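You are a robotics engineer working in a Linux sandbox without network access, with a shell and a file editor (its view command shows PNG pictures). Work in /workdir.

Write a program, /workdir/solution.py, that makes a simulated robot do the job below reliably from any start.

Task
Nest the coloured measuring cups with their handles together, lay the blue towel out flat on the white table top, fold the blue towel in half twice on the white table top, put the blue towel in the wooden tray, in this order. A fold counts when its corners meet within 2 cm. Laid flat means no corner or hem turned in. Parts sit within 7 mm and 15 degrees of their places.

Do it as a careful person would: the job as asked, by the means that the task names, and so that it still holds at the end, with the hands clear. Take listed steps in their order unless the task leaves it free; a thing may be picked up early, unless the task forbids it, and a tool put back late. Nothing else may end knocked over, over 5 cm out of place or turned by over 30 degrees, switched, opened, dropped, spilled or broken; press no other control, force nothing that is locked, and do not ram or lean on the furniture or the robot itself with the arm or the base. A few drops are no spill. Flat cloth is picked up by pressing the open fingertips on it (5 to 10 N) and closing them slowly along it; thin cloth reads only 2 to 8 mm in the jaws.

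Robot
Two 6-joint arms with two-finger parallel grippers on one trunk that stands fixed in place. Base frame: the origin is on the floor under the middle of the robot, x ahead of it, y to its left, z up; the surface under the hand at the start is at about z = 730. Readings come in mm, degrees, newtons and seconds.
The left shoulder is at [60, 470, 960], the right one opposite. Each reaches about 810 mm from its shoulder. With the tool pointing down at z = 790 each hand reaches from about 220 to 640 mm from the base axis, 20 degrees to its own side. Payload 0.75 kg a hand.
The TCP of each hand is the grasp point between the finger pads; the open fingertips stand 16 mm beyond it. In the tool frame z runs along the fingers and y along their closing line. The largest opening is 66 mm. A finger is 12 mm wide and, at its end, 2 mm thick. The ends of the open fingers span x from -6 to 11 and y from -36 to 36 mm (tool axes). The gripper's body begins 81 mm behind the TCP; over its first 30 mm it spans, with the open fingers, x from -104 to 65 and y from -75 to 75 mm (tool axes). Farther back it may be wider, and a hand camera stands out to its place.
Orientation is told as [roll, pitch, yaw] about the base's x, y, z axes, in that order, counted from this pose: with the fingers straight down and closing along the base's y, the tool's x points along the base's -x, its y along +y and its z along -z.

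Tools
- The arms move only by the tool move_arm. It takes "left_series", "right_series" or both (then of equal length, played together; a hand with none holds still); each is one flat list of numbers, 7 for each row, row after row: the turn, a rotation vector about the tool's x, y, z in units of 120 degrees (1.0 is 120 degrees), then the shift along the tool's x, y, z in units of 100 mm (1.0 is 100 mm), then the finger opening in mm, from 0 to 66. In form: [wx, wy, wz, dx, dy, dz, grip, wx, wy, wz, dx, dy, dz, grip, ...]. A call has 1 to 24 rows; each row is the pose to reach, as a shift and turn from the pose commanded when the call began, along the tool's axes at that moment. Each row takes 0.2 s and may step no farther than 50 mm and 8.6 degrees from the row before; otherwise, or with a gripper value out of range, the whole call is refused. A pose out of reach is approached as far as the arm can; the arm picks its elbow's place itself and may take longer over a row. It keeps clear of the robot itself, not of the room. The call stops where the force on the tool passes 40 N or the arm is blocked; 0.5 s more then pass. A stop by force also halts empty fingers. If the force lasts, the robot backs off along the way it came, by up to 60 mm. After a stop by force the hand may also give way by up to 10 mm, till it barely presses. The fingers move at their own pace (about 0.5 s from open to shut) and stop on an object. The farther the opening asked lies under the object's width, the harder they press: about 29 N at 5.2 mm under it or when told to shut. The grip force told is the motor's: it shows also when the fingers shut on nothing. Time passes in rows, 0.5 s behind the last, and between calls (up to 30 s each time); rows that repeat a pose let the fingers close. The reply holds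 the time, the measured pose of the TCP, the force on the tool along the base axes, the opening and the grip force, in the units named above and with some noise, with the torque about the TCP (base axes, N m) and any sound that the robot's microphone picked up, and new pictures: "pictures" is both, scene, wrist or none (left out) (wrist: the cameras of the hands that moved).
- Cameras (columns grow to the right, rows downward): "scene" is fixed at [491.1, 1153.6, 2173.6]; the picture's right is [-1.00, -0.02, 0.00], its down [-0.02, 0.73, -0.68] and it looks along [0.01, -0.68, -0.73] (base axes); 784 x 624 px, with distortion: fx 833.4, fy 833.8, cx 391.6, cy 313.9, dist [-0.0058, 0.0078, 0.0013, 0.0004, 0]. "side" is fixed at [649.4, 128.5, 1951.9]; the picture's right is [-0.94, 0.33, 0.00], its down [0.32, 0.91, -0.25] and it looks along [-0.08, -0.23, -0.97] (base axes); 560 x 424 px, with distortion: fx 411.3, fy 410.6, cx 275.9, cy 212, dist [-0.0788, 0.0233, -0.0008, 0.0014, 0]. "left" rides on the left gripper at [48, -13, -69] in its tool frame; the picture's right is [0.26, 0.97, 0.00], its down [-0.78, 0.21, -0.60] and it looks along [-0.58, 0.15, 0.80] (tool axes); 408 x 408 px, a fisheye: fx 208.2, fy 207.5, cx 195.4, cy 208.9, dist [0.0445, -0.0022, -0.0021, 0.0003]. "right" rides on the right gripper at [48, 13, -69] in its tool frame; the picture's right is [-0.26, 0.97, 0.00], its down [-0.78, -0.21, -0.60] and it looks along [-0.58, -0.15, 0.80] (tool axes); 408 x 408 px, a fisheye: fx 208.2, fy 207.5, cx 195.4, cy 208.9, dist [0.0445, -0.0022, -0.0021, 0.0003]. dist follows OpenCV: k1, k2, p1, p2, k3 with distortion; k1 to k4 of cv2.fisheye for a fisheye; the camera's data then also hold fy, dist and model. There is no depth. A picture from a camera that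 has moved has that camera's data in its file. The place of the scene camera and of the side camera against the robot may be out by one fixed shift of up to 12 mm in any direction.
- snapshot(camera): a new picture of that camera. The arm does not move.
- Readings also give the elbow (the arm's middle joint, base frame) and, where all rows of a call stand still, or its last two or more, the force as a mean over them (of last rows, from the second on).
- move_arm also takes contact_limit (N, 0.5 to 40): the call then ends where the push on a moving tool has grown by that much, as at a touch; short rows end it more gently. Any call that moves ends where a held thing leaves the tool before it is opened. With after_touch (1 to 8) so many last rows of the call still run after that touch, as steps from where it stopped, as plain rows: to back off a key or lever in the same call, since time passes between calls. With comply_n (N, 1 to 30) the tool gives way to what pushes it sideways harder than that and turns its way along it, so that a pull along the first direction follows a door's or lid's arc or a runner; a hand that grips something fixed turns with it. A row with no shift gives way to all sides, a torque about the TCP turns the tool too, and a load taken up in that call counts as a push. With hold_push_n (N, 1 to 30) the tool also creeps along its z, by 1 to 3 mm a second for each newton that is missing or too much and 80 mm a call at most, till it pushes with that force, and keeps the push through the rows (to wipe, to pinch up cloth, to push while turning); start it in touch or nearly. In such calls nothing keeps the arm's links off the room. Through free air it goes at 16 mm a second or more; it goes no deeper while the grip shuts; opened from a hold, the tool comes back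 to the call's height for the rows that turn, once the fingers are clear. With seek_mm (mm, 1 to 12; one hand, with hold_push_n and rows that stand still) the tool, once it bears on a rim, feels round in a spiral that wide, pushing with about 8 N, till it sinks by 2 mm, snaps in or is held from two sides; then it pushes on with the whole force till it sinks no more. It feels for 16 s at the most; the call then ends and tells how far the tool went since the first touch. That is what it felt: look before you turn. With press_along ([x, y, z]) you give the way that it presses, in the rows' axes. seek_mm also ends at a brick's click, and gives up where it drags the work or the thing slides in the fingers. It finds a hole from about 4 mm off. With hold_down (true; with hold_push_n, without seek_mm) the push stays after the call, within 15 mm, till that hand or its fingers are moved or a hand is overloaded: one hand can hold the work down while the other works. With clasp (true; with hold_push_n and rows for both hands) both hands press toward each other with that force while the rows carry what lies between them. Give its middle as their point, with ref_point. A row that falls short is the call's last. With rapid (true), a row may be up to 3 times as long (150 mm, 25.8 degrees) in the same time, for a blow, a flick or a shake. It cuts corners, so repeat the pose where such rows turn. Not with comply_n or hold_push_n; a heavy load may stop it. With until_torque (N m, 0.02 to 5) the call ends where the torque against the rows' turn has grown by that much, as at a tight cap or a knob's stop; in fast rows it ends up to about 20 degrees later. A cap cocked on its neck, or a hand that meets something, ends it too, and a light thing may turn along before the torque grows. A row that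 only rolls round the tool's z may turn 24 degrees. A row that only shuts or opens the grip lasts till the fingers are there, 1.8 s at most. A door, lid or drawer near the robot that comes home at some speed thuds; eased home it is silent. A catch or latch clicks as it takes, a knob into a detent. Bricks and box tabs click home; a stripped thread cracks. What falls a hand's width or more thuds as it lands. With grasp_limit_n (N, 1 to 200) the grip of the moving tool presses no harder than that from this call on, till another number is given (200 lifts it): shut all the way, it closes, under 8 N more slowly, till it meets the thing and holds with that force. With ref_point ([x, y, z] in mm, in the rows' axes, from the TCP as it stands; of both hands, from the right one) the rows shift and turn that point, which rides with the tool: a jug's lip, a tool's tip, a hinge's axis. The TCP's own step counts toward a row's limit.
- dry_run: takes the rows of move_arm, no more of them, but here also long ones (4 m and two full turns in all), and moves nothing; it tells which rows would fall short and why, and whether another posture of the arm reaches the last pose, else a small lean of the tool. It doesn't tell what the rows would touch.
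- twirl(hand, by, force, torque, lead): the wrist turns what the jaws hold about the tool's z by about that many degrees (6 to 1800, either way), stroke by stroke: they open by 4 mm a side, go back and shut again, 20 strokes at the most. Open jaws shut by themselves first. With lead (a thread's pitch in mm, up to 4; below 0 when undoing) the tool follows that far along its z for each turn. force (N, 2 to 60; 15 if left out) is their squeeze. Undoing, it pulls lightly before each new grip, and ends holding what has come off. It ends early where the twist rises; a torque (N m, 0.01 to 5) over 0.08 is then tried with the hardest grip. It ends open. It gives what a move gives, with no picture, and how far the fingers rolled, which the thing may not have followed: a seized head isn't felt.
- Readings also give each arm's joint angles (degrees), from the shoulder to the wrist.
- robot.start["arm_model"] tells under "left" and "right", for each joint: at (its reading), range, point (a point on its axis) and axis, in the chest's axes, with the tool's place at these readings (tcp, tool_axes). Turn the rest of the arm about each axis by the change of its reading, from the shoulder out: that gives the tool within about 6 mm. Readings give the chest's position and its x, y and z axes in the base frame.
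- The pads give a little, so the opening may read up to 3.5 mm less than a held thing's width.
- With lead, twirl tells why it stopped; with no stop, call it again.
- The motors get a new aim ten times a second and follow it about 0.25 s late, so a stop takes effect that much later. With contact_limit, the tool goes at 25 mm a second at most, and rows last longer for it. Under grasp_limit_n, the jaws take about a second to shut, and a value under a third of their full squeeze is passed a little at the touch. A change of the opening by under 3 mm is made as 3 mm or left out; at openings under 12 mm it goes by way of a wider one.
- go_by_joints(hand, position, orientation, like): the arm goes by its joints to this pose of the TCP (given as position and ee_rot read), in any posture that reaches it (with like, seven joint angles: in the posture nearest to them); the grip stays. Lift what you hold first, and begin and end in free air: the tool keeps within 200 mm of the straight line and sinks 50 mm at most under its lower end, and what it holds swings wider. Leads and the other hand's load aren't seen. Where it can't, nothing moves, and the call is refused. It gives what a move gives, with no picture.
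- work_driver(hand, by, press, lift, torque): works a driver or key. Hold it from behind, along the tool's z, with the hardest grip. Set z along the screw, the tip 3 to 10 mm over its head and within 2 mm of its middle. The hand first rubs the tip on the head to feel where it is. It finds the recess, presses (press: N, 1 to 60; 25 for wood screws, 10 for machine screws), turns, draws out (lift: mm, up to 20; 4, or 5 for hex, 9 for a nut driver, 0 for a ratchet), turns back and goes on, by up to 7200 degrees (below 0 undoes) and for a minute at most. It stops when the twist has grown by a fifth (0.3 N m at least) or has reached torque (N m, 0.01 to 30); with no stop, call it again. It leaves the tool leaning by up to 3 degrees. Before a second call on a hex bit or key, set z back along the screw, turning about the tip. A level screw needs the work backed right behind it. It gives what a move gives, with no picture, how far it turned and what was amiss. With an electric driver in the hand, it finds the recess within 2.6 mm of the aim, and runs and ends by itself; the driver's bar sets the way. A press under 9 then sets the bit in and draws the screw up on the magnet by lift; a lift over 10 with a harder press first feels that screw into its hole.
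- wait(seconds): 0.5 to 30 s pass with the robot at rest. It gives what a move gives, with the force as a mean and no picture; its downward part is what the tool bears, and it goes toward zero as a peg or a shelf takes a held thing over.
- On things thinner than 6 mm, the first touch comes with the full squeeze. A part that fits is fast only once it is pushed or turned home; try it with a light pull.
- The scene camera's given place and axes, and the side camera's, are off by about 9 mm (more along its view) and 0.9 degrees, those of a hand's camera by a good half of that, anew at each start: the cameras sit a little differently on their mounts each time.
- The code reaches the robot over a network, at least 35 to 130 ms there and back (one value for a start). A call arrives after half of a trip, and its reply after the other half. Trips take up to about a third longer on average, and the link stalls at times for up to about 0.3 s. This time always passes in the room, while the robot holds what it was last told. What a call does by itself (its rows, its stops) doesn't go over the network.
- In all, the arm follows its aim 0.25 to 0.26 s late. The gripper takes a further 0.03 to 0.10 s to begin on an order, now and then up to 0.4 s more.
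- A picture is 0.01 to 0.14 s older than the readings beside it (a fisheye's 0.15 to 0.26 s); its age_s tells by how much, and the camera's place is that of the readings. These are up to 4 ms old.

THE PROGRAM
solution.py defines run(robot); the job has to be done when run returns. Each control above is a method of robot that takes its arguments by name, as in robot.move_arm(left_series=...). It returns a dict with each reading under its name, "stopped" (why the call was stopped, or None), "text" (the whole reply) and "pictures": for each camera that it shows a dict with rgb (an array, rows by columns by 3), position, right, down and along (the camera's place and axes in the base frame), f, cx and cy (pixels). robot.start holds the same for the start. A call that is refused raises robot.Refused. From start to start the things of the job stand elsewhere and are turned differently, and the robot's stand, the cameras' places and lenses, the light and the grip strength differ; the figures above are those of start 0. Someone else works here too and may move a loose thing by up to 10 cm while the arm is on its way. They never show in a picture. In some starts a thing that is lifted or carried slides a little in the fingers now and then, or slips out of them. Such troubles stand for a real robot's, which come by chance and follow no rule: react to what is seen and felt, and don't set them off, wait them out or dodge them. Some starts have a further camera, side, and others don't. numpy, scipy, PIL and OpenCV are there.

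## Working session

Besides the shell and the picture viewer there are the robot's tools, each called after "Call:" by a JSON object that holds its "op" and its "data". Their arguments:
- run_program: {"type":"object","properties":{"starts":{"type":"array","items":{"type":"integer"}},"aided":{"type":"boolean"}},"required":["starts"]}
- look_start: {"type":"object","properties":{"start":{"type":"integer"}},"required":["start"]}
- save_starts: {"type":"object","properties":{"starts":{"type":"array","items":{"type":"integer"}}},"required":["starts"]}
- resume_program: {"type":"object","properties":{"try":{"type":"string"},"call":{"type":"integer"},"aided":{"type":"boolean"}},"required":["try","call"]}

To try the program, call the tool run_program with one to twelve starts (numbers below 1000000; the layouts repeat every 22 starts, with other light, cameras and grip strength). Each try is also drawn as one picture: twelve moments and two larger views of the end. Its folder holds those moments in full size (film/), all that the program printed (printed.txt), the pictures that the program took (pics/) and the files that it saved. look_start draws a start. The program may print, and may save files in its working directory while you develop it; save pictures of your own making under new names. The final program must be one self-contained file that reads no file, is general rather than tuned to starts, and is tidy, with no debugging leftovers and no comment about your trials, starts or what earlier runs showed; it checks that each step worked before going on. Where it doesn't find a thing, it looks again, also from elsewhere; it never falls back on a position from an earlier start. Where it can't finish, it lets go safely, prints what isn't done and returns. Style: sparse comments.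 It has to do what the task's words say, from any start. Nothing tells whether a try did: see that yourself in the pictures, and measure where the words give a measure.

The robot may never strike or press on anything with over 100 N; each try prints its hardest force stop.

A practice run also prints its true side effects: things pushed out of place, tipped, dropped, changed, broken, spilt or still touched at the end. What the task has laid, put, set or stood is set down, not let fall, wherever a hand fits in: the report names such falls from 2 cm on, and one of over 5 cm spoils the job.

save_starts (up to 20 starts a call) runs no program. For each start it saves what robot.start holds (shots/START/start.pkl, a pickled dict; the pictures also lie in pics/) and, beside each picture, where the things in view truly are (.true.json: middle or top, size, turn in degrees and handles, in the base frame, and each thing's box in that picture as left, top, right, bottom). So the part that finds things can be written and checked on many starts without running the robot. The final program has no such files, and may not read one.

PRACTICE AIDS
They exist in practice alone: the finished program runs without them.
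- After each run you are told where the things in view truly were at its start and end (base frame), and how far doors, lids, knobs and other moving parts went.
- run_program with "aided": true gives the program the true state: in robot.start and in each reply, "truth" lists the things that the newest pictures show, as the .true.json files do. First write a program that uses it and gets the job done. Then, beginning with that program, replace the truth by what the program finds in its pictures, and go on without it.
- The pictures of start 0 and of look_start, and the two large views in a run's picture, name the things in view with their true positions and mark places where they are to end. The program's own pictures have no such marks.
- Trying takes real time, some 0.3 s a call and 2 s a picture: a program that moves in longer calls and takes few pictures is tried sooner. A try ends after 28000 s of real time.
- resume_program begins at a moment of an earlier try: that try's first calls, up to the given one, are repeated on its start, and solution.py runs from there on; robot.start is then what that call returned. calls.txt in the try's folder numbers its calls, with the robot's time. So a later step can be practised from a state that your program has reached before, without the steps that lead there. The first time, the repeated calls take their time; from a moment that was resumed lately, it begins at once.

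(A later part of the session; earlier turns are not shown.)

```bash
cd /workdir && cat src/p4_cups.py
```

```text
# ---------------------------------------------------------------- nesting the cups

PARK = {"left": ((300, 330, 1000), -30), "right": ((300, -330, 1000), 30)}
SURVEY = {"left": [((270, 290, 900), -35, 8), ((400, 260, 930), -60, 0), ((520, 240, 930), -140, -8),
                   ((420, 130, 960), 0, -12), ((460, 80, 905), 70, 0), ((340, 40, 920), 15, 18)],
          "right": [((270, -250, 930), 55, 15), ((450, -100, 925), 125, 0), ((470, 20, 935), 60, 25),
                    ((380, -40, 960), 50, -5), ((280, 10, 905), 0, 0), ((370, -10, 905), 150, 10)]}
BITE = 10.0
PAD = 2.5
AJAR = 22.0
FLOOR = 4.0
DROP = 10.0
ASKEW, ASIDE = 9.0, 5.3


def reach_for(arm, target):
    return arm.solve(target, arm.seed(target))


def go(rig, arm, target):
    q = arm.solve(target)
    if q is None or np.abs(q - arm.goal).max() > 60:
        q = reach_for(arm, target)
    if q is None:
        raise Trouble(f"the {arm.name} hand cannot reach {target[:3, 3].round()}")
    rig.travel({arm: q})


def park(rig, *arms):
    rig.travel({arm: reach_for(arm, hand_pose(*PARK[arm.name])) for arm in arms})


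def strain(arm, T):
    """Distance from the shoulder to the wrist."""
    return norm(T[..., :3, 3] - 200 * T[..., :3, 2] - arm.shoulder)


class Pinch:
    """A way to hold a cup by its wall: where on the rim, with the cup on which side, and how much the hand leans."""

    def __init__(self, cup, azimuth, side, lean):
        self.lean, self.spot = lean, (azimuth, side)
        self.handle_hidden = abs(side * (azimuth - 180) + 70)
        wall = heading(azimuth) * (cup.radius - WALL / 2) + UP * (cup.height - BITE)
        self.hand = hand_pose(wall, azimuth + 90 * side, lean) @ pose((-PAD, 0, -TIP))
        self.outer_finger = heading(azimuth) * (cup.radius + 10)
        back, inward = -heading(azimuth + 90 * side), -heading(azimuth)
        self.peek = back * 5 + inward * cup.radius / 2 + UP * 100
        self.aside = back * 15 + inward * (cup.radius + 42) + UP * 80

    def over(self, T):
        return T @ shifted(self.hand, self.peek)

    def beside(self, T):
        return T @ shifted(self.hand, self.aside)


class Nesting:
    def __init__(self, rig):
        self.rig = rig
        self.cups = [Cup(*kind) for kind in CUP_KINDS]
        self.bare = self.site = self.moving = self.astray = None
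        self.settled = False
        self.pinches, self.tried, self.failed, self.rejected = {}, None, [], []
        for cup in self.cups:
            pinches = [Pinch(cup, azimuth, side, lean) for azimuth in range(60, 301, 15) for side in (-1, 1)
                       for lean in (0, 12, -12, 22, 30, 37, 43)]
            still = np.eye(4)
            self.pinches[cup] = pinches, np.array([[p.over(still), p.hand, p.beside(still), p.hand] for p in pinches])

    def survey(self):
        rig, views = self.rig, []
        for arm in rig.arms:
            rig.jump(arm, reach_for(arm, hand_pose(*PARK[arm.name])))
        for arm in rig.arms[::-1]:
            for place in SURVEY[arm.name]:
                go(rig, arm, hand_pose(*place))
                views += rig.look(arm)
            park(rig, arm)
            seat_camera(arm, views[-len(SURVEY[arm.name]):])
        calibrate(rig, self.cups, views)
        self.bare = bare_table(views)
        for cup in self.cups:
            if cup.pose is not None:
                self.stamp(self.bare, cup, 1, 14)

    @staticmethod
    def stamp(image, cup, value, margin=0):
        for point, radius in zip(*cup.footprint()):
            cell = ((point - GRID[0, 0])[:2] / CELL).round().astype(int)
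            cv2.circle(image, tuple(cell.tolist()), round((radius + margin) / CELL), value, -1)

    def room_around(self, points, without, reserved=True):
        """Distance of the points from all cups but the given one, and from the place reserved for the nest."""
        taken = [cup.footprint() for cup in self.cups if cup is not without and cup.pose is not None]
        if reserved and self.site is not None and without is not self.cups[0]:
            taken.append(self.cups[0].footprint(self.site))
        centres, radii = map(np.concatenate, zip(*taken))
        return (norm((np.asarray(points)[..., None, :] - centres)[..., :2]) - radii).min(-1)

    def plan(self, arm, cup, source, target, nesting):
        """The easiest pinch with which the arm can take the cup from source to target, and its cost."""
        pinches, stations = self.pinches[cup]
        stations = np.concatenate([source @ stations[:, :2], target @ stations[:, 2:]], 1)
        strains = strain(arm, stations).max(1)
        fingers = np.array([pinch.outer_finger for pinch in pinches])
        room = self.room_around(carry(source, fingers), cup, reserved=False)
        if not nesting:
            room = np.minimum(room, self.room_around(carry(target, fingers), cup))
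        costs = np.array([(abs(pinch.lean) + 0.07 * pinch.handle_hidden) * (1 if nesting else 0.3) for pinch in pinches])
        costs += 0.2 * (strains - 555).clip(0) + (25 - room).clip(0) + 0.002 * strains
        costs += [25 * self.failed.count((arm, cup, pinch.spot)) for pinch in pinches]
        possible = (strains < 587) & (room > 10) & (clearance(stations).min(1) > 0)
        for k in [k for k in costs.argsort() if possible[k]][:25]:
            qs = [reach_for(arm, T) for T in stations[k]]
            if all(q is not None and arm.room(q) > 2 and q[4] > 12 for q in qs):
                way = [arm.tool(q) @ inv(pinches[k].hand) for q in np.linspace(qs[0], qs[2], 10)[1:]]
                if min(map(cup.nearest, way)) > min(STAND_FRONT + 8, cup.nearest(source)):
                    return costs[k], arm, pinches[k]
        return math.inf, arm, None

    def best_plan(self, cup, source, target, nesting):
        return min((self.plan(arm, cup, source, target, nesting) for arm in self.rig.arms), key=lambda plan: plan[0])

    def seat(self, cup):
        """Where the cup belongs in the next larger one."""
        outer = self.cups[self.cups.index(cup) - 1]
        twist = wrap(yaw_of(self.cups[0].pose) - yaw_of(outer.pose))
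        return outer.pose @ pose(UP * FLOOR, turn(UP * twist))

    def way_station(self, cup, goal, nesting):
        """A free place for the cup from which it is easy to take on to goal, and the cost of going by it."""
        free = cv2.distanceTransform(self.bare, cv2.DIST_L2, 5) * CELL
        spots = GRID[::7, ::7][free[::7, ::7] > cup.radius + 10]
        spots = spots[self.room_around(spots, cup) > cup.radius + 12]
        reaches = np.array([norm((spots - arm.shoulder)[:, :2]) for arm in self.rig.arms])
        far = norm((cup.pose[:3, 3] - self.rig.left.shoulder)[:2]) > 700
        order = reaches[0].clip(500) + far * reaches[1].clip(620) + 0.05 * norm(spots - cup.pose[:3, 3])
        best = math.inf, None
        for count, spot in enumerate(spots[order.argsort()[:60]]):
            for yaw in range(0, 360, 45):
                T = standing(*spot[:2], yaw)
                points, radii = cup.footprint(T)
                if (self.room_around(points, cup) - radii).min() > 12 and on_grid(free, points).min() > 6:
                    cost = self.best_plan(cup, cup.pose, T, False)[0]
                    if cost < best[0]:
                        cost += self.best_plan(cup, T, goal, nesting)[0]
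                        best = (cost, T) if cost < best[0] else best
            if best[0] < 12 + count:
                break
        return best

    def in_the_way(self, site):
        """The cups that stand where the largest one would."""
        points, radii = self.cups[0].footprint(site)
        return [cup for cup in self.cups[1:] if (norm((points[:, None] - cup.footprint()[0])[..., :2])
                                                 - radii[:, None] - cup.footprint()[1]).min() < 12]

    def choose_site(self):
        """A place for the nest by the table's left edge, out of the towel's way."""
        red, left = self.cups[0], self.rig.left
        free = cv2.distanceTransform(self.bare, cv2.DIST_L2, 5) * CELL
        spots = GRID[::5, ::5][free[::5, ::5] > red.radius + 12]
        spots = spots[norm((spots - left.shoulder)[:, :2]) < 550]
        sites = [standing(*spot[:2], yaw) for spot in spots[spots[:, 1] > spots[:, 1].max() - 40]
                 for yaw in range(0, 181, 30)]
        sites = [site for site in sites if all(gap(site, other)[0] > 30 for other in self.rejected)]
        sites.sort(key=lambda site: 20 * len(self.in_the_way(site)) - site[1, 3] - 0.3 * site[0, 3])
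        for site in sites[:150]:
            parked = [(cup, cup.pose) for cup in self.in_the_way(site)]
            for cup, _ in parked:
                cup.pose = None
            cost = self.plan(left, red, red.pose, site, False)[0]
            for cup, T in parked:
                cup.pose = T
            if cost < math.inf:
                return site
        return None

    def stack(self):
        return [cup for cup in self.cups if cup.nested or cup is self.cups[0]]

    def see_nest(self, view):
        """Updates the poses of the nested cups; tells whether the innermost was seen."""
        *outer, top = self.stack()
        before = top.pose
        if not top.locate(view):
            return False
        moved = gap(before, top.pose)[0] > 10
        for cup in outer:
            cup.pose = top.pose @ inv(before) @ cup.pose if moved else cup.pose
            cup.track(view, cup.pose)
        return True

    def search(self, seen, name):
        """Looks from the survey's places in turn until seen accepts a picture."""
        rig = self.rig
        for arm in rig.arms:
            arm.grip = OPEN
            park(rig, *rig.arms)
            for place in SURVEY[arm.name]:
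                go(rig, arm, hand_pose(*place))
                if seen(rig.look(arm)[0]):
                    return
        raise Trouble(f"the {name} is not to be seen")

    def pick(self, arm, cup, pinch):
        """Takes the cup by its wall and lifts it."""
        rig = self.rig
        arm.grip = AJAR
        grasp = cup.pose @ pinch.hand
        rig.move(arm, shifted(grasp, UP * 60), shifted(grasp, UP * 42))
        self.moving = arm, cup, grasp
        rig.lower({arm: grasp}, [24, 13, 0], step=6.5)
        if (arm.tool() - grasp)[2, 3] > 5:
            raise Trouble(f"the fingers did not get round the {cup.name} cup's wall")
        print('  grasp', (arm.tool() - grasp)[:3, 3], arm.offset)  # DEBUG
        rig.fingers([arm], 0, 7)
        if not arm.holds() or arm.width > 6:
            raise Trouble(f"missed the {cup.name} cup")
        rig.move(arm, shifted(grasp, UP * 15), shifted(grasp, UP * 75), step=20)

    def in_hand(self, arm, cup, view, held):
        """The cup's pose in the tool's frame."""
        T, agree = cup.fit(view, arm.tool() @ held, [2, 2, 2, 2, 2, 4], (16, 8, 4, 2.5, 2.5))
        d = inv(arm.tool()) @ T  # DEBUG
        print('  held', agree, d[:3, 3] - held[:3, 3], turn_of(d[:3, :3] @ held[:3, :3].T), arm.width)  # DEBUG
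        if agree < 12 or not arm.holds():
            raise Trouble(f"the {cup.name} cup is not in the hand")
        return inv(arm.tool()) @ T

    def set_down(self, arm, cup, pinch, target):
        rig = self.rig
        go(rig, arm, pinch.beside(target))
        hand = target @ inv(self.in_hand(arm, cup, rig.look(arm)[0], inv(pinch.hand)))
        rig.move(arm, shifted(hand, UP * 70), shifted(hand, UP * 32), step=20)
        rig.lower({arm: hand}, [18, 8, 0.5], step=5)
        cup.pose, cup.shifted = target, True

    def insert(self, arm, cup, pinch):
        """Lowers the held cup into the innermost one and moves both onto the axis of the largest."""
        rig, red, outer = self.rig, self.cups[0], self.stack()[-1]
        go(rig, arm, pinch.beside(self.seat(cup)))
        view = rig.look(arm)[0]
        held = self.in_hand(arm, cup, view, inv(pinch.hand))
        before = outer.pose
        if not self.see_nest(view):
            self.astray = outer
            raise Trouble("the nest is not in its place")
        print('  outer', outer.pose[:3, 3] - before[:3, 3], outer.pose[:3, 3] - red.pose[:3, 3], round(yaw_of(outer.pose)))  # DEBUG
        target = self.seat(cup)
        hand, rim = target @ inv(held), outer.height - FLOOR
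        rig.move(arm, shifted(hand, UP * (rim + 38)), shifted(hand, UP * (rim + 29)), step=20)
        rig.lower({arm: hand}, [rim + 17, rim + 8, rim + 5, rim + 2, rim - 10])
        print('  in', arm.tool()[:3, 3] - hand[:3, 3] - UP * (rim - 10), arm.force)  # DEBUG
        if (arm.tool() - hand)[2, 3] > rim - 5:
            raise Trouble(f"the {cup.name} cup caught on the rim")
        aside = at((red.pose - target)[:2, 3].clip(-7, 7), 0)
        rig.move(arm, shifted(arm.wanted(), UP * (DROP + 16 - rim)), shifted(arm.wanted(), UP * (DROP + 10 - rim) + aside), step=6)
        print('  down', arm.tool()[:3, 3] - hand[:3, 3] - UP * DROP - aside, arm.force)  # DEBUG
        cup.pose, cup.nested, cup.foot = shifted(target, aside), True, outer.foot + FLOOR

    def release(self, arm):
        rig = self.rig
        self.moving = None
        rig.fingers([arm], 14)
        rig.move(arm, shifted(arm.wanted(), UP * 25), step=10)
        arm.grip = OPEN

    def poise(self, arm, point, yaw):
        """Brings the fingertips down to point, closing across yaw; returns the tool's pose there, or None."""
        for lean in (0, 12, -12, 24, -24):
            for flip in (0, 180):
                T = fingertips(point, yaw + flip, lean)
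                q = reach_for(arm, shifted(T, UP * 60))
                if q is not None and strain(arm, T) < 578 and arm.room(q) > 4 and q[4] > 12 and clearance(T) > 0:
                    self.rig.travel({arm: q})
                    self.rig.move(arm, shifted(T, UP * 40))
                    self.rig.lower({arm: T}, [24, 13, 0], step=6.5)
                    return T
        return None

    def adjust(self, arm, cup):
        """Nudges the innermost cup if its handle or its middle is off. Tells whether it did."""
        rig, red = self.rig, self.cups[0]
        yaw, off = yaw_of(red.pose), at((cup.pose - red.pose)[:2, 3], 0)
        rim = at(cup.pose[:2, 3], cup.foot + cup.height - 6)
        if abs(wrap(yaw_of(cup.pose) - yaw)) > ASKEW:
            arm.grip = OPEN
            T = self.poise(arm, rim + (cup.radius + 38) * heading(yaw), yaw)
            if T is not None:
                rig.fingers([arm], 25, 5)
                rig.fingers([arm], 40)
        elif norm(off) > ASIDE:
            arm.grip = 0
            T = self.poise(arm, rim, bearing(off) + 90)
            if T is not None:
                rig.move(arm, shifted(T, -unit(off) * (cup.radius - WALL - 4.5) - off), T, step=3)
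        else:
            return False
        rig.move(arm, shifted(arm.wanted(), UP * 40), step=15)
        arm.grip = OPEN
        return T is not None

    def transfer(self, cup, target=None):
        """Takes the cup to target, or into the nest. Tells whether it did; it does not if the cup has moved."""
        rig = self.rig
        _, arm, pinch = self.best_plan(cup, cup.pose, self.seat(cup) if target is None else target, target is None)
        if pinch is None:
            raise Trouble(f"there is no way to take the {cup.name} cup")
        self.tried = arm, cup, pinch.spot
        other = rig.left if arm is rig.right else rig.right
        if gap(other.wanted(), hand_pose(*PARK[other.name]))[0] > 20:
            park(rig, other)
        arm.grip = OPEN
        go(rig, arm, pinch.over(cup.pose))
        before = cup.pose
        if not cup.locate(rig.look(arm)[0]):
            self.astray = cup
            raise Trouble(f"the {cup.name} cup is not in its place")
        print(cup.name, arm.name, pinch.lean, cup.pose[:3, 3] - before[:3, 3], 'nest' if target is None else target[:2, 3])  # DEBUG
        if max(gap(before, cup.pose)) > 10:
            return False
        self.pick(arm, cup, pinch)
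        if target is None:
            self.insert(arm, cup, pinch)
        else:
            self.set_down(arm, cup, pinch, target)
        self.release(arm)
        for retries in (2, 1, 0):
            go(rig, arm, pinch.over(cup.pose))
            view = rig.look(arm)[0]
            before = cup.pose  # DEBUG
            if not (self.see_nest(view) if cup.nested else cup.locate(view)):
                self.astray = cup
                raise Trouble(f"the {cup.name} cup is not where it was put")
            print('  placed', cup.pose[:3, 3] - before[:3, 3], round(wrap(yaw_of(cup.pose) - yaw_of(self.cups[0].pose)), 1), round(norm((cup.pose - self.cups[0].pose)[:2, 3]), 1), len(rig.robot.log) - 1)  # DEBUG
            if not (cup.nested and retries and self.adjust(arm, cup)):
                return True

    def advance(self):
        """Takes the next step."""
        red = self.cups[0]
        lost = self.astray or next((cup for cup in self.cups if cup.pose is None), None)
        if lost:
            self.astray = None
            self.search(self.see_nest if lost in self.stack()[1:] else lambda view: lost.locate(view, 1000), lost.name + " cup")
        elif not self.settled:
            self.site = self.choose_site() if self.site is None else self.site
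            blocking = [] if self.site is None else self.in_the_way(self.site)
            station = self.way_station(blocking[0], self.site, True)[1] if blocking else None
            if station is not None:
                self.transfer(blocking[0], station)
            elif blocking:
                self.rejected.append(self.site)
                self.site = None
            elif self.site is None or self.transfer(red, self.site):
                self.settled, self.site = True, None
        else:
            cup = self.cups[len(self.stack())]
            direct = self.best_plan(cup, cup.pose, self.seat(cup), True)[0]
            limit = 60 if cup.shifted else 18
            cost, station = self.way_station(cup, self.seat(cup), True) if direct > limit else (math.inf, None)
            self.transfer(cup, station if cost < direct + 3 else None)

    def let_go(self):
        """Puts back a cup that is still in the hand, and lifts the hands clear."""
        rig = self.rig
        if self.moving:
            arm, cup, grasp = self.moving
            if arm.holds() and gap(arm.wanted(), grasp)[0] > 12:
                rig.move(arm, shifted(arm.wanted(), UP * max(0, (grasp - arm.wanted())[2, 3] + 95)), step=20)
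                go(rig, arm, shifted(grasp, UP * 95))
                rig.move(arm, shifted(grasp, UP * 32), step=20)
                rig.lower({arm: grasp}, [18, 1], step=5)
            self.release(arm)
        for arm in rig.arms:
            if arm.wanted()[2, 3] < TABLE + 130:
                rig.move(arm, shifted(arm.wanted(), UP * 60))

    def nest(self):
        for _ in range(40):
            if len(self.stack()) == len(self.cups) and not self.astray:
                return
            try:
                self.advance()
            except Trouble as trouble:
                print(trouble)
                self.failed.append(self.tried)
                self.let_go()
        raise Trouble("the cups are not nested")
```

```bash
cd /workdir && cat src/p3_sight.py; cat tmp/dry2.py; cat tmp/rs.py
```

```text
# ---------------------------------------------------------------- seeing the cups

# name, radius, height, hue range, least saturation; largest first
CUP_KINDS = [("red", 59.85, 46.6, -12, 9, 0.40), ("orange", 44.9, 45.9, 10, 31, 0.62),
             ("yellow", 41.2, 45.4, 35, 60, 0.40), ("green", 35.1, 44.6, 95, 160, 0.25),
             ("teal", 30.5, 44.0, 165, 201, 0.30), ("pink", 26.05, 42.9, 305, 347, 0.22),
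             ("purple", 19.45, 42.4, 235, 290, 0.28)]
HANDLE = 50.0
WALL = 2.0
CELL = 2.0
GRID = np.stack(np.meshgrid(np.arange(100, 920, CELL), np.arange(-420, 440, CELL), [TABLE]), -1)[:, :, 0]


def peak(scores, near=None, within=None):
    if near is not None:
        scores = np.where(norm((GRID - near)[..., :2]) < within, scores, -1)
    best = np.unravel_index(scores.argmax(), scores.shape)
    return GRID[best], float(scores[best])


def balance(view):
    """Adds the picture's colours relative to the white table top."""
    height, width = view.rgb.shape[:2]
    uv = np.stack(np.meshgrid(np.arange(4, width, 4), np.arange(4, height, 4)), -1).reshape(-1, 2)
    x, y, _ = view.on_plane(uv, TABLE).T
    colours = view.rgb[uv[:, 1], uv[:, 0]].astype(float)
    bright = colours.max(1)
    pale = (colours.min(1) > 0.55 * bright) & (bright < 250) & (colours[:, 2] < 1.15 * colours[:, 0])
    on_table = pale & (x > 270) & (x < 800) & (y > -400) & (y < 240)
    pick = on_table if on_table.sum() > 60 else pale
    pick &= bright > 0.6 * np.percentile(bright[pick], 80)
    view.white = np.median(colours[pick], 0).astype(np.float32)
    view.image = cv2.GaussianBlur(view.rgb.astype(np.float32), (0, 0), 0.6) / view.white
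    view.hue, view.saturation, view.value = cv2.split(cv2.cvtColor(view.image, cv2.COLOR_RGB2HSV))
    view.dark = (view.value < 0.36) & (view.saturation * view.value < 0.09)
    return view


class Cup:
    """One measuring cup; its frame sits in the middle of its foot, with x along the handle."""

    def __init__(self, name, radius, height, hue_from, hue_to, saturation):
        self.name, self.radius, self.height = name, radius, height
        self.colour = hue_from, hue_to, saturation
        self.pose = None
        self.nested = self.shifted = False
        self.foot = TABLE

    def mask(self, view, vivid=False):
        """Pixels of the cup's colour; vivid leaves out what could be wood or floor tiles."""
        low, high, saturation = self.colour
        mask = ((view.hue - low) % 360 < high - low) & (view.saturation > min(saturation, 0.33)) & ~view.dark
        if vivid and saturation > 0.5:
            mask &= (view.saturation > saturation) & (view.value > 0.5)
        return np.float32(mask)

    def scores(self, view):
        """For each place on GRID, how well the cup's colour fills a disc of its size at rim and foot level."""
        mask = np.float32(binary_fill_holes(self.mask(view, vivid=True)))
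        hull = sample(mask, view.project(GRID + UP * (self.foot - TABLE + self.height)))
        if not self.nested:
            hull *= sample(mask, view.project(GRID))
        span = CELL * np.arange(-(self.radius + 12) // CELL, (self.radius + 12) // CELL + 2)
        r = np.hypot(*np.meshgrid(span, span))
        disc, ring = r < self.radius - 1, (r > self.radius + 3) & (r < self.radius + 12)
        return cv2.filter2D(hull, -1, np.float32(disc / disc.sum() - ring / ring.sum()), borderType=cv2.BORDER_CONSTANT)

    def handle_yaw(self, view, place):
        """The bearing of the handle, and how clearly it shows."""
        yaws = np.arange(0, 360, 2)
        along = np.array([heading(a) for a in yaws])[:, None, None]
        across = np.cross(UP, along)
        reach = np.arange(self.radius + 8, self.radius + HANDLE - 3, 3)[None, :, None, None]
        mask = self.mask(view)

        def cover(offsets):
            points = place + UP * self.height + along * reach + across * np.array(offsets)[:, None]
            return sample(mask, view.project(points.reshape(len(yaws), -1, 3))).mean(1)

        score = cover([-6, -3, 0, 3, 6]) - cover([-18, -14, 14, 18])
        score = (score + np.roll(score, 1) + np.roll(score, -1)) / 3
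        return float(yaws[score.argmax()]), float(score.max())

    def outline(self, eye):
        """Points of the silhouette as seen from eye, their tangents and their outward directions."""
        radius, height = self.radius, self.height
        radial = np.array([heading(a) for a in np.arange(3, 360, 6)])
        near = radial @ eye > radius
        if self.nested:
            radial, near = radial[~near], near[~near]
        points = [np.where(near[:, None], radial * (radius - 0.3) + UP * 0.3, radial * radius + UP * height)]
        tangents = [np.cross(UP, radial)]
        outward = [radial + np.where(near[:, None], -UP, UP) * 0.7]
        if not self.nested and norm(eye[:2]) > radius + 3:
            for side in (-1, 1):
                r = heading(bearing(eye) + side * math.degrees(math.acos(radius / norm(eye[:2]))))
                points.append(r * radius + UP * np.linspace(5, height - 5, 7)[:, None])
                tangents.append(np.tile(UP, (7, 1)))
                outward.append(np.tile(r, (7, 1)))
        x = np.linspace(4, HANDLE - 9, 8)
        half = 7.1 + 3.9 * x / HANDLE
        rim = np.vstack([np.c_[x, half], np.c_[x, -half], np.c_[[HANDLE] * 3, [-3, 0, 3]]])
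        rim = np.c_[rim + [radius, 0], np.full(len(rim), height)]
        out = np.array([[0, 1, 0]] * 8 + [[0, -1, 0]] * 8 + [[1, 0, 0]] * 3, float)
        rim[:, 2] -= 2.5 * (((eye - rim) * out).sum(1) > 0)
        return np.vstack(points + [rim]), np.vstack(tangents + [np.cross(UP, out)]), np.vstack(outward + [out])

    def edges(self, view, seen, reach):
        """Silhouette points, with the pixels and normals of the colour edges found within reach of them.

        seen is the cup's pose in the camera's frame.
        """
        points, tangents, outward = self.outline(inv(seen)[:3, 3])
        uv = view.pixels(carry(seen, points))
        along = view.pixels(carry(seen, points + tangents / 2)) - uv
        normals = unit(along[:, ::-1] * [1, -1])
        normals *= np.sign((normals * (view.pixels(carry(seen, points + outward / 2)) - uv)).sum(1))[:, None]
        offsets = np.arange(-reach - 3, reach + 3.01, 0.5)
        cut = sample(self.mask(view), uv[:, None] + normals[:, None] * offsets[:, None])
        steps = np.lib.stride_tricks.sliding_window_view(cut, 13, 1) @ (np.r_[np.ones(6), 0, -np.ones(6)] / 6)
        best = (steps - 0.3 * np.abs(offsets[6:-6]) / reach).argmax(1)
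        found, offset = steps[np.arange(len(uv)), best] > 0.55, offsets[6:-6][best]
        for _ in range(2):
            line = uv[:, None] + normals[:, None] * (offset[:, None] + np.arange(-3, 3.01, 0.25))[..., None]
            colours = sample(view.image, line)
            colours -= 0.75 * colours.mean(2, keepdims=True)
            inside, outside = colours[:, :3].mean(1, keepdims=True), colours[:, -3:].mean(1, keepdims=True)
            share = ((colours - outside) * (inside - outside)).sum(2) / (((inside - outside) ** 2).sum(2) + 1e-9)
            offset = offset + (share.clip(0, 1).mean(1) - 0.5) * 6.25
        found &= sample(np.float32(~view.dark), line[:, -4:]).min(1) > 0.5
        return points[found], (uv + normals * offset[:, None])[found], normals[found]

    def fit(self, view, guess, spread, reaches=(10, 5, 2.5, 2.5)):
        """Refines a pose; spread is the doubt about its six freedoms. Also tells how many edge points agree."""
        base, x = inv(view.pose) @ guess, np.zeros(6)
        for reach in reaches:
            edges = self.edges(view, base @ nudge(x), reach)
            if len(edges[0]) < 12:
                return guess, 0
            x = robust_fit(lambda x: misfit(view, base @ nudge(x), edges) + view.arm.blur, x, spread, max(0.5, reach / 4))
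        return guess @ nudge(x), int((np.abs(misfit(view, base @ nudge(x), edges)) < 1.2).sum())

    def footprint(self, T=None):
        """Points that cover the cup as seen from above, with the radius around each."""
        along = np.r_[0, self.radius + np.array([12, 26, 40])]
        return carry(self.pose if T is None else T, np.c_[along, 0 * along, 0 * along]), np.array([self.radius, 11, 12, 12])

    def nearest(self, T):
        """The least x of the cup in this pose."""
        points, radii = self.footprint(T)
        return (points[:, 0] - radii).min()

    def track(self, view, guess):
        """Takes on the pose that fits near the guess, if there is one."""
        guess = standing(*guess[:2, 3], yaw_of(guess), self.foot)
        T, agree = self.fit(view, guess, [20, 20, 1, 0.15, 0.15, 5])
        if agree >= (20 if self.nested else 35):
            self.pose = T
        return self.pose is T

    def locate(self, view, within=140):
        """Updates the cup's pose from a picture; tells whether it was there to be seen."""
        known = self.pose
        place, score = peak(self.scores(view), None if known is None else known[:3, 3], within)
        if score > 0.45:
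            yaw, clear = self.handle_yaw(view, at(place, self.foot))
            if clear > 0.45 and self.track(view, standing(*place[:2], yaw)):
                return True
        return known is not None and self.track(view, known)


def misfit(view, seen, edges):
    points, pixels, normals = edges
    return ((view.pixels(carry(seen, points)) - pixels) * normals).sum(1)


def robust_fit(residuals, x, spread, noise, rounds=4, mean=0.0):
    """Gauss-Newton fit that discounts outliers, with a Gaussian prior of the given spread about mean."""
    prior = 1 / np.asarray(spread, float) ** 2
    for _ in range(rounds):
        r = residuals(x)
        J = np.stack([(residuals(x + 0.01 * step) - r) / 0.01 for step in np.eye(len(x))], 1)
        weights = 1 / (noise**2 + r**2)
        x = x - np.linalg.solve(J.T @ (J * weights[:, None]) + np.diag(prior), J.T @ (weights * r) + prior * (x - mean))
    return x


def standing(x, y, yaw, foot=TABLE):
    return pose((x, y, foot), turn(UP * yaw))


def yaw_of(T):
    return bearing(T[:3, 0])


def blue_of(view):
    return (view.hue > 200) & (view.hue < 235) & (view.saturation > 0.25) & ~view.dark


def bare_table(views):
    """The cells of GRID that most views show as bare white top."""
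    bare = seen = 0
    for view in views:
        uv = view.project(GRID)
        cloth = cv2.dilate(sample(np.uint8(blue_of(view)), uv), np.ones((13, 13)))
        bare = bare + sample(np.float32((view.saturation < 0.2) & ~view.dark), uv) * (cloth == 0)
        seen = seen + sample(np.float32(~view.dark), uv)
    return cv2.medianBlur(np.uint8(bare > 0.45 * seen + 0.3), 5)


def on_grid(image, points):
    cells = (np.asarray(points).reshape(1, -1, 3)[..., :2] - GRID[0, 0, :2]) / CELL
    return np.concatenate([sample(image, part)[0] for part in np.array_split(cells, 1 + cells.shape[1] // 30000, 1)])


# ---------------------------------------------------------------- calibration

ERROR_SPREAD = np.array([1.2, 0.5, 0.6, 3.5, 3.5, 3.5, 0.6, 0.6, 0.6, 0.4, 0.4, 0.4, 5, 5, 4, 0.4, 0.4, 0.01])
TIP_CORNERS = np.array([[8.5, -33.4, 13.8], [8.5, 33.4, 13.8]])


def seat_camera(arm, views):
    """Places the hand's camera by the open fingertips, which stay put while the background changes."""
    grey = np.percentile([view.image.max(2) for view in views], 80, axis=0).astype(np.float32)
    offsets = np.stack(np.meshgrid(np.arange(-36, 36, 0.25), np.arange(-36, 36, 0.25)), -1)

    def expected(x):
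        return views[0].pixels(carry(inv(arm.mount), TIP_CORNERS) - x)

    corners = []
    for uv, other in zip(expected(0), expected(0)[::-1]):
        patch = sample(grey, uv + offsets)
        finger = np.uint8(patch < np.mean(np.percentile(patch, [4, 60])))
        _, labels, stats, _ = cv2.connectedComponentsWithStats(finger)
        points = offsets[labels == 1 + stats[1:, cv2.CC_STAT_AREA].argmax()]
        outward = points @ unit([0.35 * np.sign(other[0] - uv[0]), -1])
        corners.append(uv + points[outward > outward.max() - 0.3].mean(0))
    x = robust_fit(lambda x: (expected(x) - corners).ravel(), np.zeros(3), [99] * 3, 5)
    if np.abs(expected(x) - corners).max() < 3 and norm(x) < 25:
        arm.mount = arm.mount @ pose(x)


def calibrate(rig, cups, views):
    """Finds the cups, and with them the errors of both arms. Returns the typical misfit in pixels."""
    own = [rig.arms.index(view.arm) for view in views]
    n = 2 * len(ERROR_SPREAD)

    def cameras(x):
        return [view.arm.camera(view.q, x[:n].reshape(2, -1)[k]) for view, k in zip(views, own)]

    def adopt(x):
        for arm, errors in zip(rig.arms, x[:n].reshape(2, -1)):
            arm.errors = errors.copy()
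        for view, camera in zip(views, cameras(x)):
            view.pose = camera

    # First from the cups' colour blobs.
    x = np.concatenate([arm.errors for arm in rig.arms])
    adopt(x)
    for noise, scatter in ((8.0, 70), (3.0, 25)):
        known, places, spots = [], [], []
        for cup in cups:
            maps = [cup.scores(view) for view in views]
            votes = sum(cv2.dilate((m - 0.4).clip(0), np.ones((scatter // 2,) * 2)) for m in maps)
            middle = peak(cv2.blur(votes, (9, 9)))[0]
            peaks = [peak(m, middle, 1.3 * scatter) for m in maps]
            found = [(k, place + UP * cup.height / 2) for k, (place, score) in enumerate(peaks) if score > 0.55]
            if len(found) >= 2:
                spots += [(k, len(known), views[k].project(place)) for k, place in found]
                places.append(np.median([place for _, place in found], 0))
                known.append(cup)
        if len(known) < 4:
            raise Trouble("too few cups in view to calibrate the arms")

        def blobs(x):
            eyes = [inv(camera) for camera in cameras(x)]
            middles = np.c_[x[n:].reshape(-1, 2), np.array(places)[:, 2]]
            return np.concatenate([views[k].pixels(carry(eyes[k], middles[i])) - uv for k, i, uv in spots])

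        x = np.r_[x[:n], np.array(places)[:, :2].ravel()]
        spread = np.r_[ERROR_SPREAD, ERROR_SPREAD, np.full(2 * len(known), 1e5)]
        x = robust_fit(blobs, robust_fit(blobs, x, spread, 2 * noise), spread, noise / 2)
        adopt(x)

    # Then from their outlines, allowing for each camera's blur and a little play in each view.
    places = x[n:].reshape(-1, 2)
    yaws = [max((cup.handle_yaw(view, at(xy, TABLE)) for view in views), key=lambda found: found[1])[0]
            for cup, xy in zip(known, places)]
    m = n + 3 * len(known)
    x = np.r_[x[:n], np.c_[places, yaws].ravel(), np.zeros(2 + 6 * len(views))]
    play = np.tile([0.5, 0.5, 0.5, 0.12, 0.12, 0.12], len(views))
    spread = np.r_[ERROR_SPREAD, ERROR_SPREAD, np.full(m - n, 1e5), 1, 1, play]

    def sights(x):
        poses = [standing(*place) for place in x[n:m].reshape(-1, 3)]
        eyes = [inv(camera @ nudge(play)) for camera, play in zip(cameras(x), x[m + 2:].reshape(-1, 6))]
        return [(view, cup, eye @ T, x[m + k]) for view, eye, k in zip(views, eyes, own) for cup, T in zip(known, poses)]

    for reach in (7, 3.5, 2.5):
        edges = [cup.edges(view, seen, reach) for view, cup, seen, _ in sights(x)]

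        def outlines(x):
            return np.concatenate([misfit(view, seen, found) + blur for (view, _, seen, blur), found in zip(sights(x), edges)])

        x = robust_fit(outlines, x, spread / 2, reach / 3, rounds=2)
    adopt(x)
    for arm, blur in zip(rig.arms, x[m:]):
        arm.blur = blur
    for cup, place in zip(known, x[n:m].reshape(-1, 3)):
        cup.pose = standing(*place)
    return float(np.median(np.abs(outlines(x))))

exec(open('/workdir/tmp/vw.py').read())
log=load('025_start0'); base=[r for n,k,r in log if 'left_width' in r][-1]
class FR(Rig):
    def __init__(s):
        s.arms=[mkarm(a) for a in copy.deepcopy(log[-1][2]['arms'])]; s.left,s.right=s.arms; s.left.offset=np.zeros(3); s.right.offset=np.zeros(3); s.stopped=None; s.robot=s; s.t=0; s.worst=[]
    def wait(s,seconds): s.t+=seconds
    def note(s,r): pass
    def look(s,*a): s.t+=1; return []
    def send(s,aims,grips=None,landed=False):
        for arm,qs in aims.items():
            Q=np.array([arm.aim]+list(qs)); st=np.abs(np.diff(Q,axis=0)).max()
            for q in qs:
                T=arm.tool(q); w=T[:3,3]-200*T[:3,2]
                if clearance(T)<0 or (w[0]<165 and w[2]<1050 and abs(w[1])<380) or q[4]<12 or st>14 or arm.room(q)<1 or (s.tw.heights is not None and s.tw.touches(T)) or (arm is s.right and w[1]<s.tw.tray[1,3]-150): print('     !',s.label,arm.name,'tip',tip_of(T).round(),'wrist',w.round(),'q',q.round(),'step',round(st),'touch',s.tw.touches(T)); break
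            arm.aim=qs[-1]; arm.q=arm.goal.copy()
            if grips and arm in grips: arm.grip=grips[arm][-1]
            arm.width=max(arm.grip,3)
        s.t+=0.7+0.2*len(qs)
class C:
    def __init__(s,p,inw,sq=True): s.tip=s.apex=at(p,TABLE); s.inward=inw; s.square=sq; s.blunt=2; s.angle=90
class FC:
    mask=np.ones(MAP.shape[:2],np.uint8); corners=[]
def rect(m,ang,across,along):
    d,n=heading(ang),heading(ang+90); return np.array([m-across/2*d+along/2*n,m-across/2*d-along/2*n,m+across/2*d-along/2*n,m+across/2*d+along/2*n])
for near,edge,tray in [(255,300,(555,-499,-3)),(205,350,(493,-441,8)),(205,350,(370,-454,5)),(255,250,(458,-545,1)),(205,300,(369,-524,-6)),(205,350,(431,-449,11))]:
    rig=FR(); cups=[Cup(*k) for k in CUP_KINDS]
    for i,c in enumerate(cups): c.foot=TABLE+4*i; c.pose=standing(525+(edge-250)*0.45,edge-72,60,c.foot)
    tw_=Towel(rig,cups); rig.tw=tw_; tw_.near=near; tw_.tray=standing(*tray,736); find_tray=lambda v:standing(*tray,736); rig.label='tray'
    tw_.look_at_tray(); m,ang=tw_.site(); print('==',near,edge,tray,'mid',tw_.middle,'site',m,ang)
    ch=FC(); Chart=lambda v,*a:ch
    def do(label,f):
        rig.label='scan'; tw_.scan(); rig.label=label; t=rig.t
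        try: r=f(); print('  ',label,r,round(rig.t-t))
        except Trouble as e: print('  ',label,'TROUBLE',e)
    ch.corners=[C((400,60),-100)]; do('double',lambda:tw_.double_over(ch)); y=tw_.middle
    do('away1',lambda:tw_.lay(ch,(C((520,y+255),-118,False),C((285,y-96),11)),True))
    do('away2',lambda:tw_.lay(ch,(C((285,y+96),-11),C((520,y-255),118,False)),True))
    b=rect(m,ang,292,430)
    do('away3',lambda:tw_.lay(ch,(C(b[3],ang-135),C(b[2],ang+135)),True) and tw_.used)
    for st in (None,(50,6),(40,17),(32,5)):
        tw_.style=st; do('final',lambda:(tw_.lay(ch,(C(b[0],ang-45),C(b[1],ang+45)),False),tw_.used))
    do('views',lambda:tw_.corner_views(b))
    do('fold1',lambda:tw_.fold(b,FOLDS[0]))
    do('fold2',lambda:tw_.fold(rect(CREASE+107*heading(-8),-8,212,292),FOLDS[1]))
    do('stow',lambda:tw_.stow(rect(CREASE+73*heading(-8),-8,146,212)))
exec(open('/workdir/tmp/vw.py').read())
import glob
def res(run): return pickle.load(open(f'/workdir/runs/{run}/res.pkl','rb'))
def runs(p): return sorted([d.split('/')[-1] for d in glob.glob(f'/workdir/runs/{p}*')],key=lambda s:int(s.split('start')[1]))
def pic(log,call,cam):
    for j in range(call,call-4,-1):
        n,k,r=log[j]
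        if n=='snapshot' and k['camera']==cam: return r['pictures'][cam]
def crop(p,centre,half,size):
    v=View(p); u=v.project(np.array(centre,float)); u=u.round().astype(int); im=np.pad(v.rgb,((200,200),(200,200),(0,0)))[u[1]+200-half:u[1]+200+half,u[0]+200-half:u[0]+200+half,::-1]
    return np.ascontiguousarray(cv2.resize(im,(size,size),interpolation=cv2.INTER_CUBIC))
def sheet(ims,cols,name='m'):
    ims=list(ims)
    while len(ims)%cols: ims.append(0*ims[0])
    cv2.imwrite(f'/workdir/tmp/{name}.png',np.vstack([np.hstack(ims[i:i+cols]) for i in range(0,len(ims),cols)]))
def label(im,s,y=18,c=(0,0,220)): cv2.putText(im,s,(4,y),0,0.55,c,2); return im
```

```bash
cd /workdir && cat tmp/tr.py; python3 tmp/tr.py 049 | cut -c1-600; cat tmp/dg.py; cat tmp/vw.py
```

```text
exec(open('/workdir/tmp/rs.py').read())
for run in runs(sys.argv[1]):
    R=res(run); s=''; t=None; tr=''
    for r in R:
        if r['label']=='trouble': tr+='!'+r['e'].split()[-1][:4]
        if r['label']=='scan' and r['state']==0:
            u=r['used']; f=flaw(r['o'])
            k='D' if u is None else ('A' if u[0] else 'F')+('c' if u[1] is None else str(u[1][0]))
            s+=f" | {k}{tr} {r['share']:.2f}"+(' '+','.join(map(str,f)) if r['share']>0.7 else '')+(f" {r['t']-t:.0f}s" if t else ''); t=r['t']; tr=''
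    print(run[9:],s)
2  | D 0.18 | D!reac 0.12 54s | D!reac 0.21 57s | D!one 0.22 41s | D!towe 0.18 75s | D 0.18 6s | D 0.18 5s | D 0.18 6s
8  | D 0.17 | D!towe 0.18 80s | D!reac 0.19 54s | D!reac 0.12 54s | D!reac 0.14 55s | D!reac 0.17 57s | D!reac 0.18 62s | D 0.46 86s | D 0.56 81s | Ac 0.64 39s | D!towe 0.67 32s | F40 0.86 45,52,2,2 47s | Ac 0.78 62,30,20,0 39s | D!one 0.73 78,43,5,1 29s | Fc 0.76 18,1,124,6 38s | Ac 0.71 67,0,96,138 36s | D!towe 0.72 15,0,152,154 37s | D!towe 0.71 19,0,156,156 31s | D!towe 0.72 15,1,153,152 28s | D!towe 0.73 12,1,153,150 26s | D!towe 0.73 12,1,152,152 32s | D!slip 0.97 45,1,1,10 60s | Ac 0.90 38,1,9,7 42s | D 0.55 94s | Ac 0.60 39s | D 0.55 84s
9  | D 0.18 | D 0.53 81s | Ac 0.72 1,1,118,143 37s | F50 0.96 2,6,15,1 46s | Fc 0.96 1,6,20,3 48s | F40 0.85 28,3,54,3 63s | A32 0.94 1,18,32,8 35s | D!towe 0.97 1,1,32,1 22s | D!towe 0.94 1,26,28,1 25s | D!towe 0.94 1,26,28,1 26s | D!towe 0.95 0,10,34,1 21s | D!slip 0.84 50,0,59,0 30s | Fc 0.90 0,0,84,45 39s | D!towe 0.91 1,2,74,40 39s | Fc 0.95 1,11,46,0 38s | A40 0.84 90,68,0,5 51s | Ac 0.73 51,110,118,0 36s | D 0.58 86s | Ac 0.67 38s | F40 0.96 11,6,1,22 47s | F40 0.95 2,2,3,26 42s | D!one 0.91 1,12,1,48 35s | A40 0.79 0,58,68,71 39s | Ac 0.74 65,0,68,148 36s | F50 0.90 5,4,1,30 45s | Fc 0
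11  | D 0.19 | D!reac 0.21 64s | D!towe 0.34 73s | D 0.54 87s | Ac 0.38 39s | D 0.34 84s | D 0.31 84s | D!reac 0.16 62s | D 0.47 84s | D 0.48 5s | D 0.34 81s | D 0.35 86s | D 0.59 95s | D!towe 0.61 20s | D!towe 0.62 37s | Ac 0.68 35s | F40 0.89 1,39,10,1 48s | Ac 0.78 72,45,56,0 48s | D!towe 0.82 36,19,59,1 21s | D!towe 0.82 1,12,59,14 20s | D!one 0.70 32,14,73,0 27s | Ac 0.70 38s | D!one 0.68 29s | Ac 0.60 36s | Fc 0.94 54,1,1,1 38s | A50 0.93 46,1,5,2 50s | D!slip 0.91 49,2,7,1 32s | A50 0.86 52,1,13,18 40s
12  | D 0.19 | D!reac 0.21 53s | D 0.35 88s | D 0.55 83s | Ac 0.52 36s | Ac 0.63 38s | D!one 0.58 26s | Ac 0.62 35s | F50 0.83 24,3,64,3 52s | A40 0.91 1,23,16,24 36s | F40 0.92 48,1,26,1 48s | Ac 0.69 52s | D!towe 0.71 99,2,79,3 35s | D!towe 0.74 45,1,73,13 21s | Ac 0.66 36s | Fc 0.93 2,1,56,6 38s | D!towe 0.93 2,1,56,6 38s | F32 0.87 42,23,2,2 42s | D!towe 0.83 52,34,0,1 24s | A40 0.81 8,1,77,36 40s | Fc 0.87 53,16,1,1 38s | D!towe 0.85 51,18,1,1 25s | D!towe 0.85 40,15,0,0 26s | A40 0.79 9,1,55,49 41s | D!slip 0.76 12,51,1,30 26s | D!towe 0.75 23,60,0,22 21s | F40 0.84 63,26,1,1 48s | Ac 0.
13  | D 0.18 | D 0.38 85s | D 0.49 93s | D 0.54 92s | Ac 0.66 40s | F32 0.87 79,24,89,10 43s | F40 0.98 3,1,3,7 44s | F50 0.89 69,4,1,11 64s | Fc 0.84 34,0,41,52 48s | Ac 0.90 48,28,37,0 38s | D!towe 0.90 2,23,45,3 22s | D!one 0.91 1,31,33,12 40s | D!towe 0.93 3,32,14,1 27s | D!towe 0.91 10,35,1,1 21s | D!towe 0.93 2,34,2,1 26s | F50 0.91 1,34,4,1 42s | D 0.33 91s | D 0.38 81s | D 0.38 6s | D 0.38 6s | D 0.57 74s | D 0.49 77s | D 0.56 78s | Ac 0.72 0,14,104,104 36s | D!towe 0.71 0,11,112,114 21s | F32 0.97 8,2,1,1 42s
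14  | D 0.19 | D 0.37 83s | D!reac 0.14 51s | D!reac 0.26 60s | D 0.43 81s | D 0.43 6s | D 0.43 6s | D 0.43 6s
15  | D 0.18 | D 0.40 83s | D!towe 0.17 28s | D!reac 0.15 53s | D!reac 0.16 52s | D!reac 0.18 63s | D!reac 0.14 53s | D 0.23 79s | D!reac 0.18 54s | D 0.26 79s | D 0.36 78s | D 0.35 81s | D 0.55 78s | Ac 0.74 108,0,104,26 38s | Ac 0.65 37s | F40 0.95 4,1,8,1 47s | D!towe 0.95 13,0,7,0 34s | D!one 0.96 1,7,5,0 32s | F32 0.97 1,1,9,1 45s | F50 0.90 5,71,3,1 59s | Fc 0.88 1,83,4,2 47s | D!one 0.82 1,76,40,17 46s | D!towe 0.84 2,71,28,7 33s | A40 0.75 66,0,69,98 35s
18  | D 0.17 | D 0.49 81s | D!reac 0.19 49s | D 0.35 85s | D!reac 0.29 59s | D 0.57 83s | Ac 0.75 2,2,102,124 36s | D!towe 0.73 1,0,118,148 30s | D!one 0.68 31s | F40 0.95 5,0,2,10 46s | Fc 0.97 0,1,2,5 47s | F50 0.89 3,22,2,23 61s | D!towe 0.89 1,56,1,16 39s | D!towe 0.88 2,58,1,27 24s | D!towe 0.91 2,66,4,14 23s | D!towe 0.90 1,71,2,12 28s | A32 0.98 0,4,0,3 40s | D!one 0.94 11,27,3,1 34s | D!towe 0.95 12,8,1,1 20s | D!one 0.95 9,8,1,9 34s | D!one 0.96 28,3,4,3 40s | Ac 0.73 0,107,80,45 35s | D!towe 0.74 0,71,98,60 26s | F32 0.98 3,7,1,1 46s
19  | D 0.20 | D 0.54 83s | Ac 0.63 41s | D!slip 0.62 36s | Ac 0.55 35s | Ac 0.69 44s | F50 0.85 51,0,28,54 50s | Ac 0.87 7,1,66,40 41s | D!towe 0.92 54,6,2,2 22s | D!towe 0.92 69,1,1,1 22s | Ac 0.65 34s | Fc 0.96 2,19,3,1 38s | D 0.59 96s | Ac 0.85 12,0,60,46 38s | F40 0.89 1,67,6,1 45s | A32 0.97 2,6,8,2 48s | D!one 0.97 7,1,1,2 28s | D!towe 0.95 10,2,3,1 24s | F32 0.98 2,3,2,5 46s | D!fing!fing!fing!fing!fing 0.30 404s
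20  | D 0.18 | D!reac 0.19 58s | D!reac 0.23 56s | D!towe 0.35 72s | D 0.55 80s | Ac 0.35 39s | D 0.54 77s | Ac 0.69 36s | Fc 0.91 3,1,6,51 38s | F50 0.89 71,1,1,4 57s | Ac 0.86 34,0,15,40 50s | D!one 0.93 50,3,9,8 28s | D!one 0.93 46,20,1,1 39s | Ac 0.67 36s | F32 0.97 22,1,1,2 45s | Ac 0.81 0,40,20,42 51s | D!towe 0.81 0,20,31,43 21s | D!towe 0.81 8,2,36,50 34s | D!towe 0.86 2,26,25,21 29s | D!towe 0.89 25,44,1,2 23s | D!towe 0.92 2,37,14,8 33s | D!towe 0.89 1,5,21,44 28s | D!towe 0.89 0,17,24,26 26s | D!one 0.84 65,45,2,4 37s | Ac 0.59 36s | D!towe 0.58 28s | Ac 0.62 35s | A40 0.69 44s | Ac
21  | D 0.19 | D 0.42 86s | D 0.54 87s | Ac 0.60 38s | Ac 0.51 36s | D 0.44 77s | D 0.41 79s | D!slip 0.40 89s | D!reac 0.18 58s | D 0.36 85s | D 0.41 81s | D!reac 0.20 56s | D 0.44 87s | D 0.48 84s | D 0.39 80s | D!towe 0.40 29s | D!reac 0.21 54s | D 0.44 84s | D!one 0.43 29s | D!reac 0.16 52s
exec(open('/workdir/tmp/rs.py').read())
ims=[]; sty=eval(sys.argv[2])
for run in runs(sys.argv[1]):
    R=res(run); h=None; log=None; prev=None
    for r in R:
        if r['label']=='hanging': h=r
        if r['label']=='scan':
            if r['used'] and not r['used'][0] and h and h['o'] and r['used'][1]==sty:
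                log=log or load(run); V=views_of(log); G=gauge(run)
                def ch(r):
                    vs=[balance(v) for v in V if r['call']-8<=v.j<=r['call']]; im=draw(Chart(vs),vs,carry(G,r['o']['own_corners']),xr=(630,210),yr=(210,-350)); return cv2.resize(im,(320,240))
                t=np.mean(h['tips'],0)-UP*120
                ims.append(np.hstack([label(ch(prev),run[9:]+' before'),crop(pic(log,h['call'],'scene'),t,120,240),label(ch(r),str(flaw(r['o'])))]))
            prev=r
sheet(ims[:int(sys.argv[4])][int(sys.argv[3]):],2)
import sys
exec(open('/workdir/dev/lib.py').read()); exec(open('/workdir/dev/devlib.py').read())
sys.path.insert(0,'/workdir/dev')
from mont import mont
def load(run): return pickle.load(open(f'/workdir/runs/{run}/log.pkl','rb'))
def mkarm(d):
    a=Arm.__new__(Arm); a.offset=np.zeros(3); a.__dict__.update(d); return a
def views_of(log,errs=None):
    out=[]
    for j,(n,k,r) in enumerate(log):
        if n=='snapshot' and k['camera'] in('left','right') and r.get('arms'):
            i=['left','right'].index(k['camera']); a=mkarm(r['arms'][i])
            if errs: a.errors,a.mount=errs[i]['errors'],errs[i]['mount']
            v=View(r['pictures'][k['camera']]); v.arm,v.q=a,a.q.copy(); v.pose=a.camera(v.q); v.j=j; v.opening=a.width; v.truth=things(r); out.append(v)
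    return out
def draw(ch,views,truth=None,xr=(760,170),yr=(260,-440),level=TABLE+1,extra=()):
    im=np.stack([mosaic(views,lambda v:np.ascontiguousarray(v.image[...,c]),level)[0] for c in (2,1,0)],-1)
    xs=np.arange(xr[0],xr[1],-1.); ys=np.arange(yr[0],yr[1],-1.)
    P=np.stack([*np.meshgrid(xs,ys,indexing='ij'),np.zeros((len(xs),len(ys)))],-1)
    im=np.ascontiguousarray(np.uint8((on_map(np.float32(im),P)*190).clip(0,255)))
    px=lambda p:(int(round(yr[0]-p[1])),int(round(xr[0]-p[0])))
    if ch.found:
        cv2.polylines(im,[np.array([px(p) for p in ch.outline])],True,(0,160,0),1)
        for c in ch.corners:
            cv2.line(im,px(c.tip),px(c.tip+40*heading(c.inward)),(0,0,255) if c.square else (0,200,255),2); cv2.putText(im,f'{c.angle:.0f}/{c.blunt:.0f}',px(c.tip),0,0.55,(0,0,0),2)
    if truth is not None:
        for i,p in enumerate(truth): cv2.circle(im,px(p),4,(255,0,255),1); cv2.putText(im,str(i),px(p+[14,14,0]),0,0.6,(255,0,255),2)
    for p in extra: cv2.circle(im,px(p),5,(0,255,255),-1)
    return im
def tcorn(v,G):
    for o in v.truth:
        if 'towel' in o['name']: return carry(G,o['own_corners'])
```

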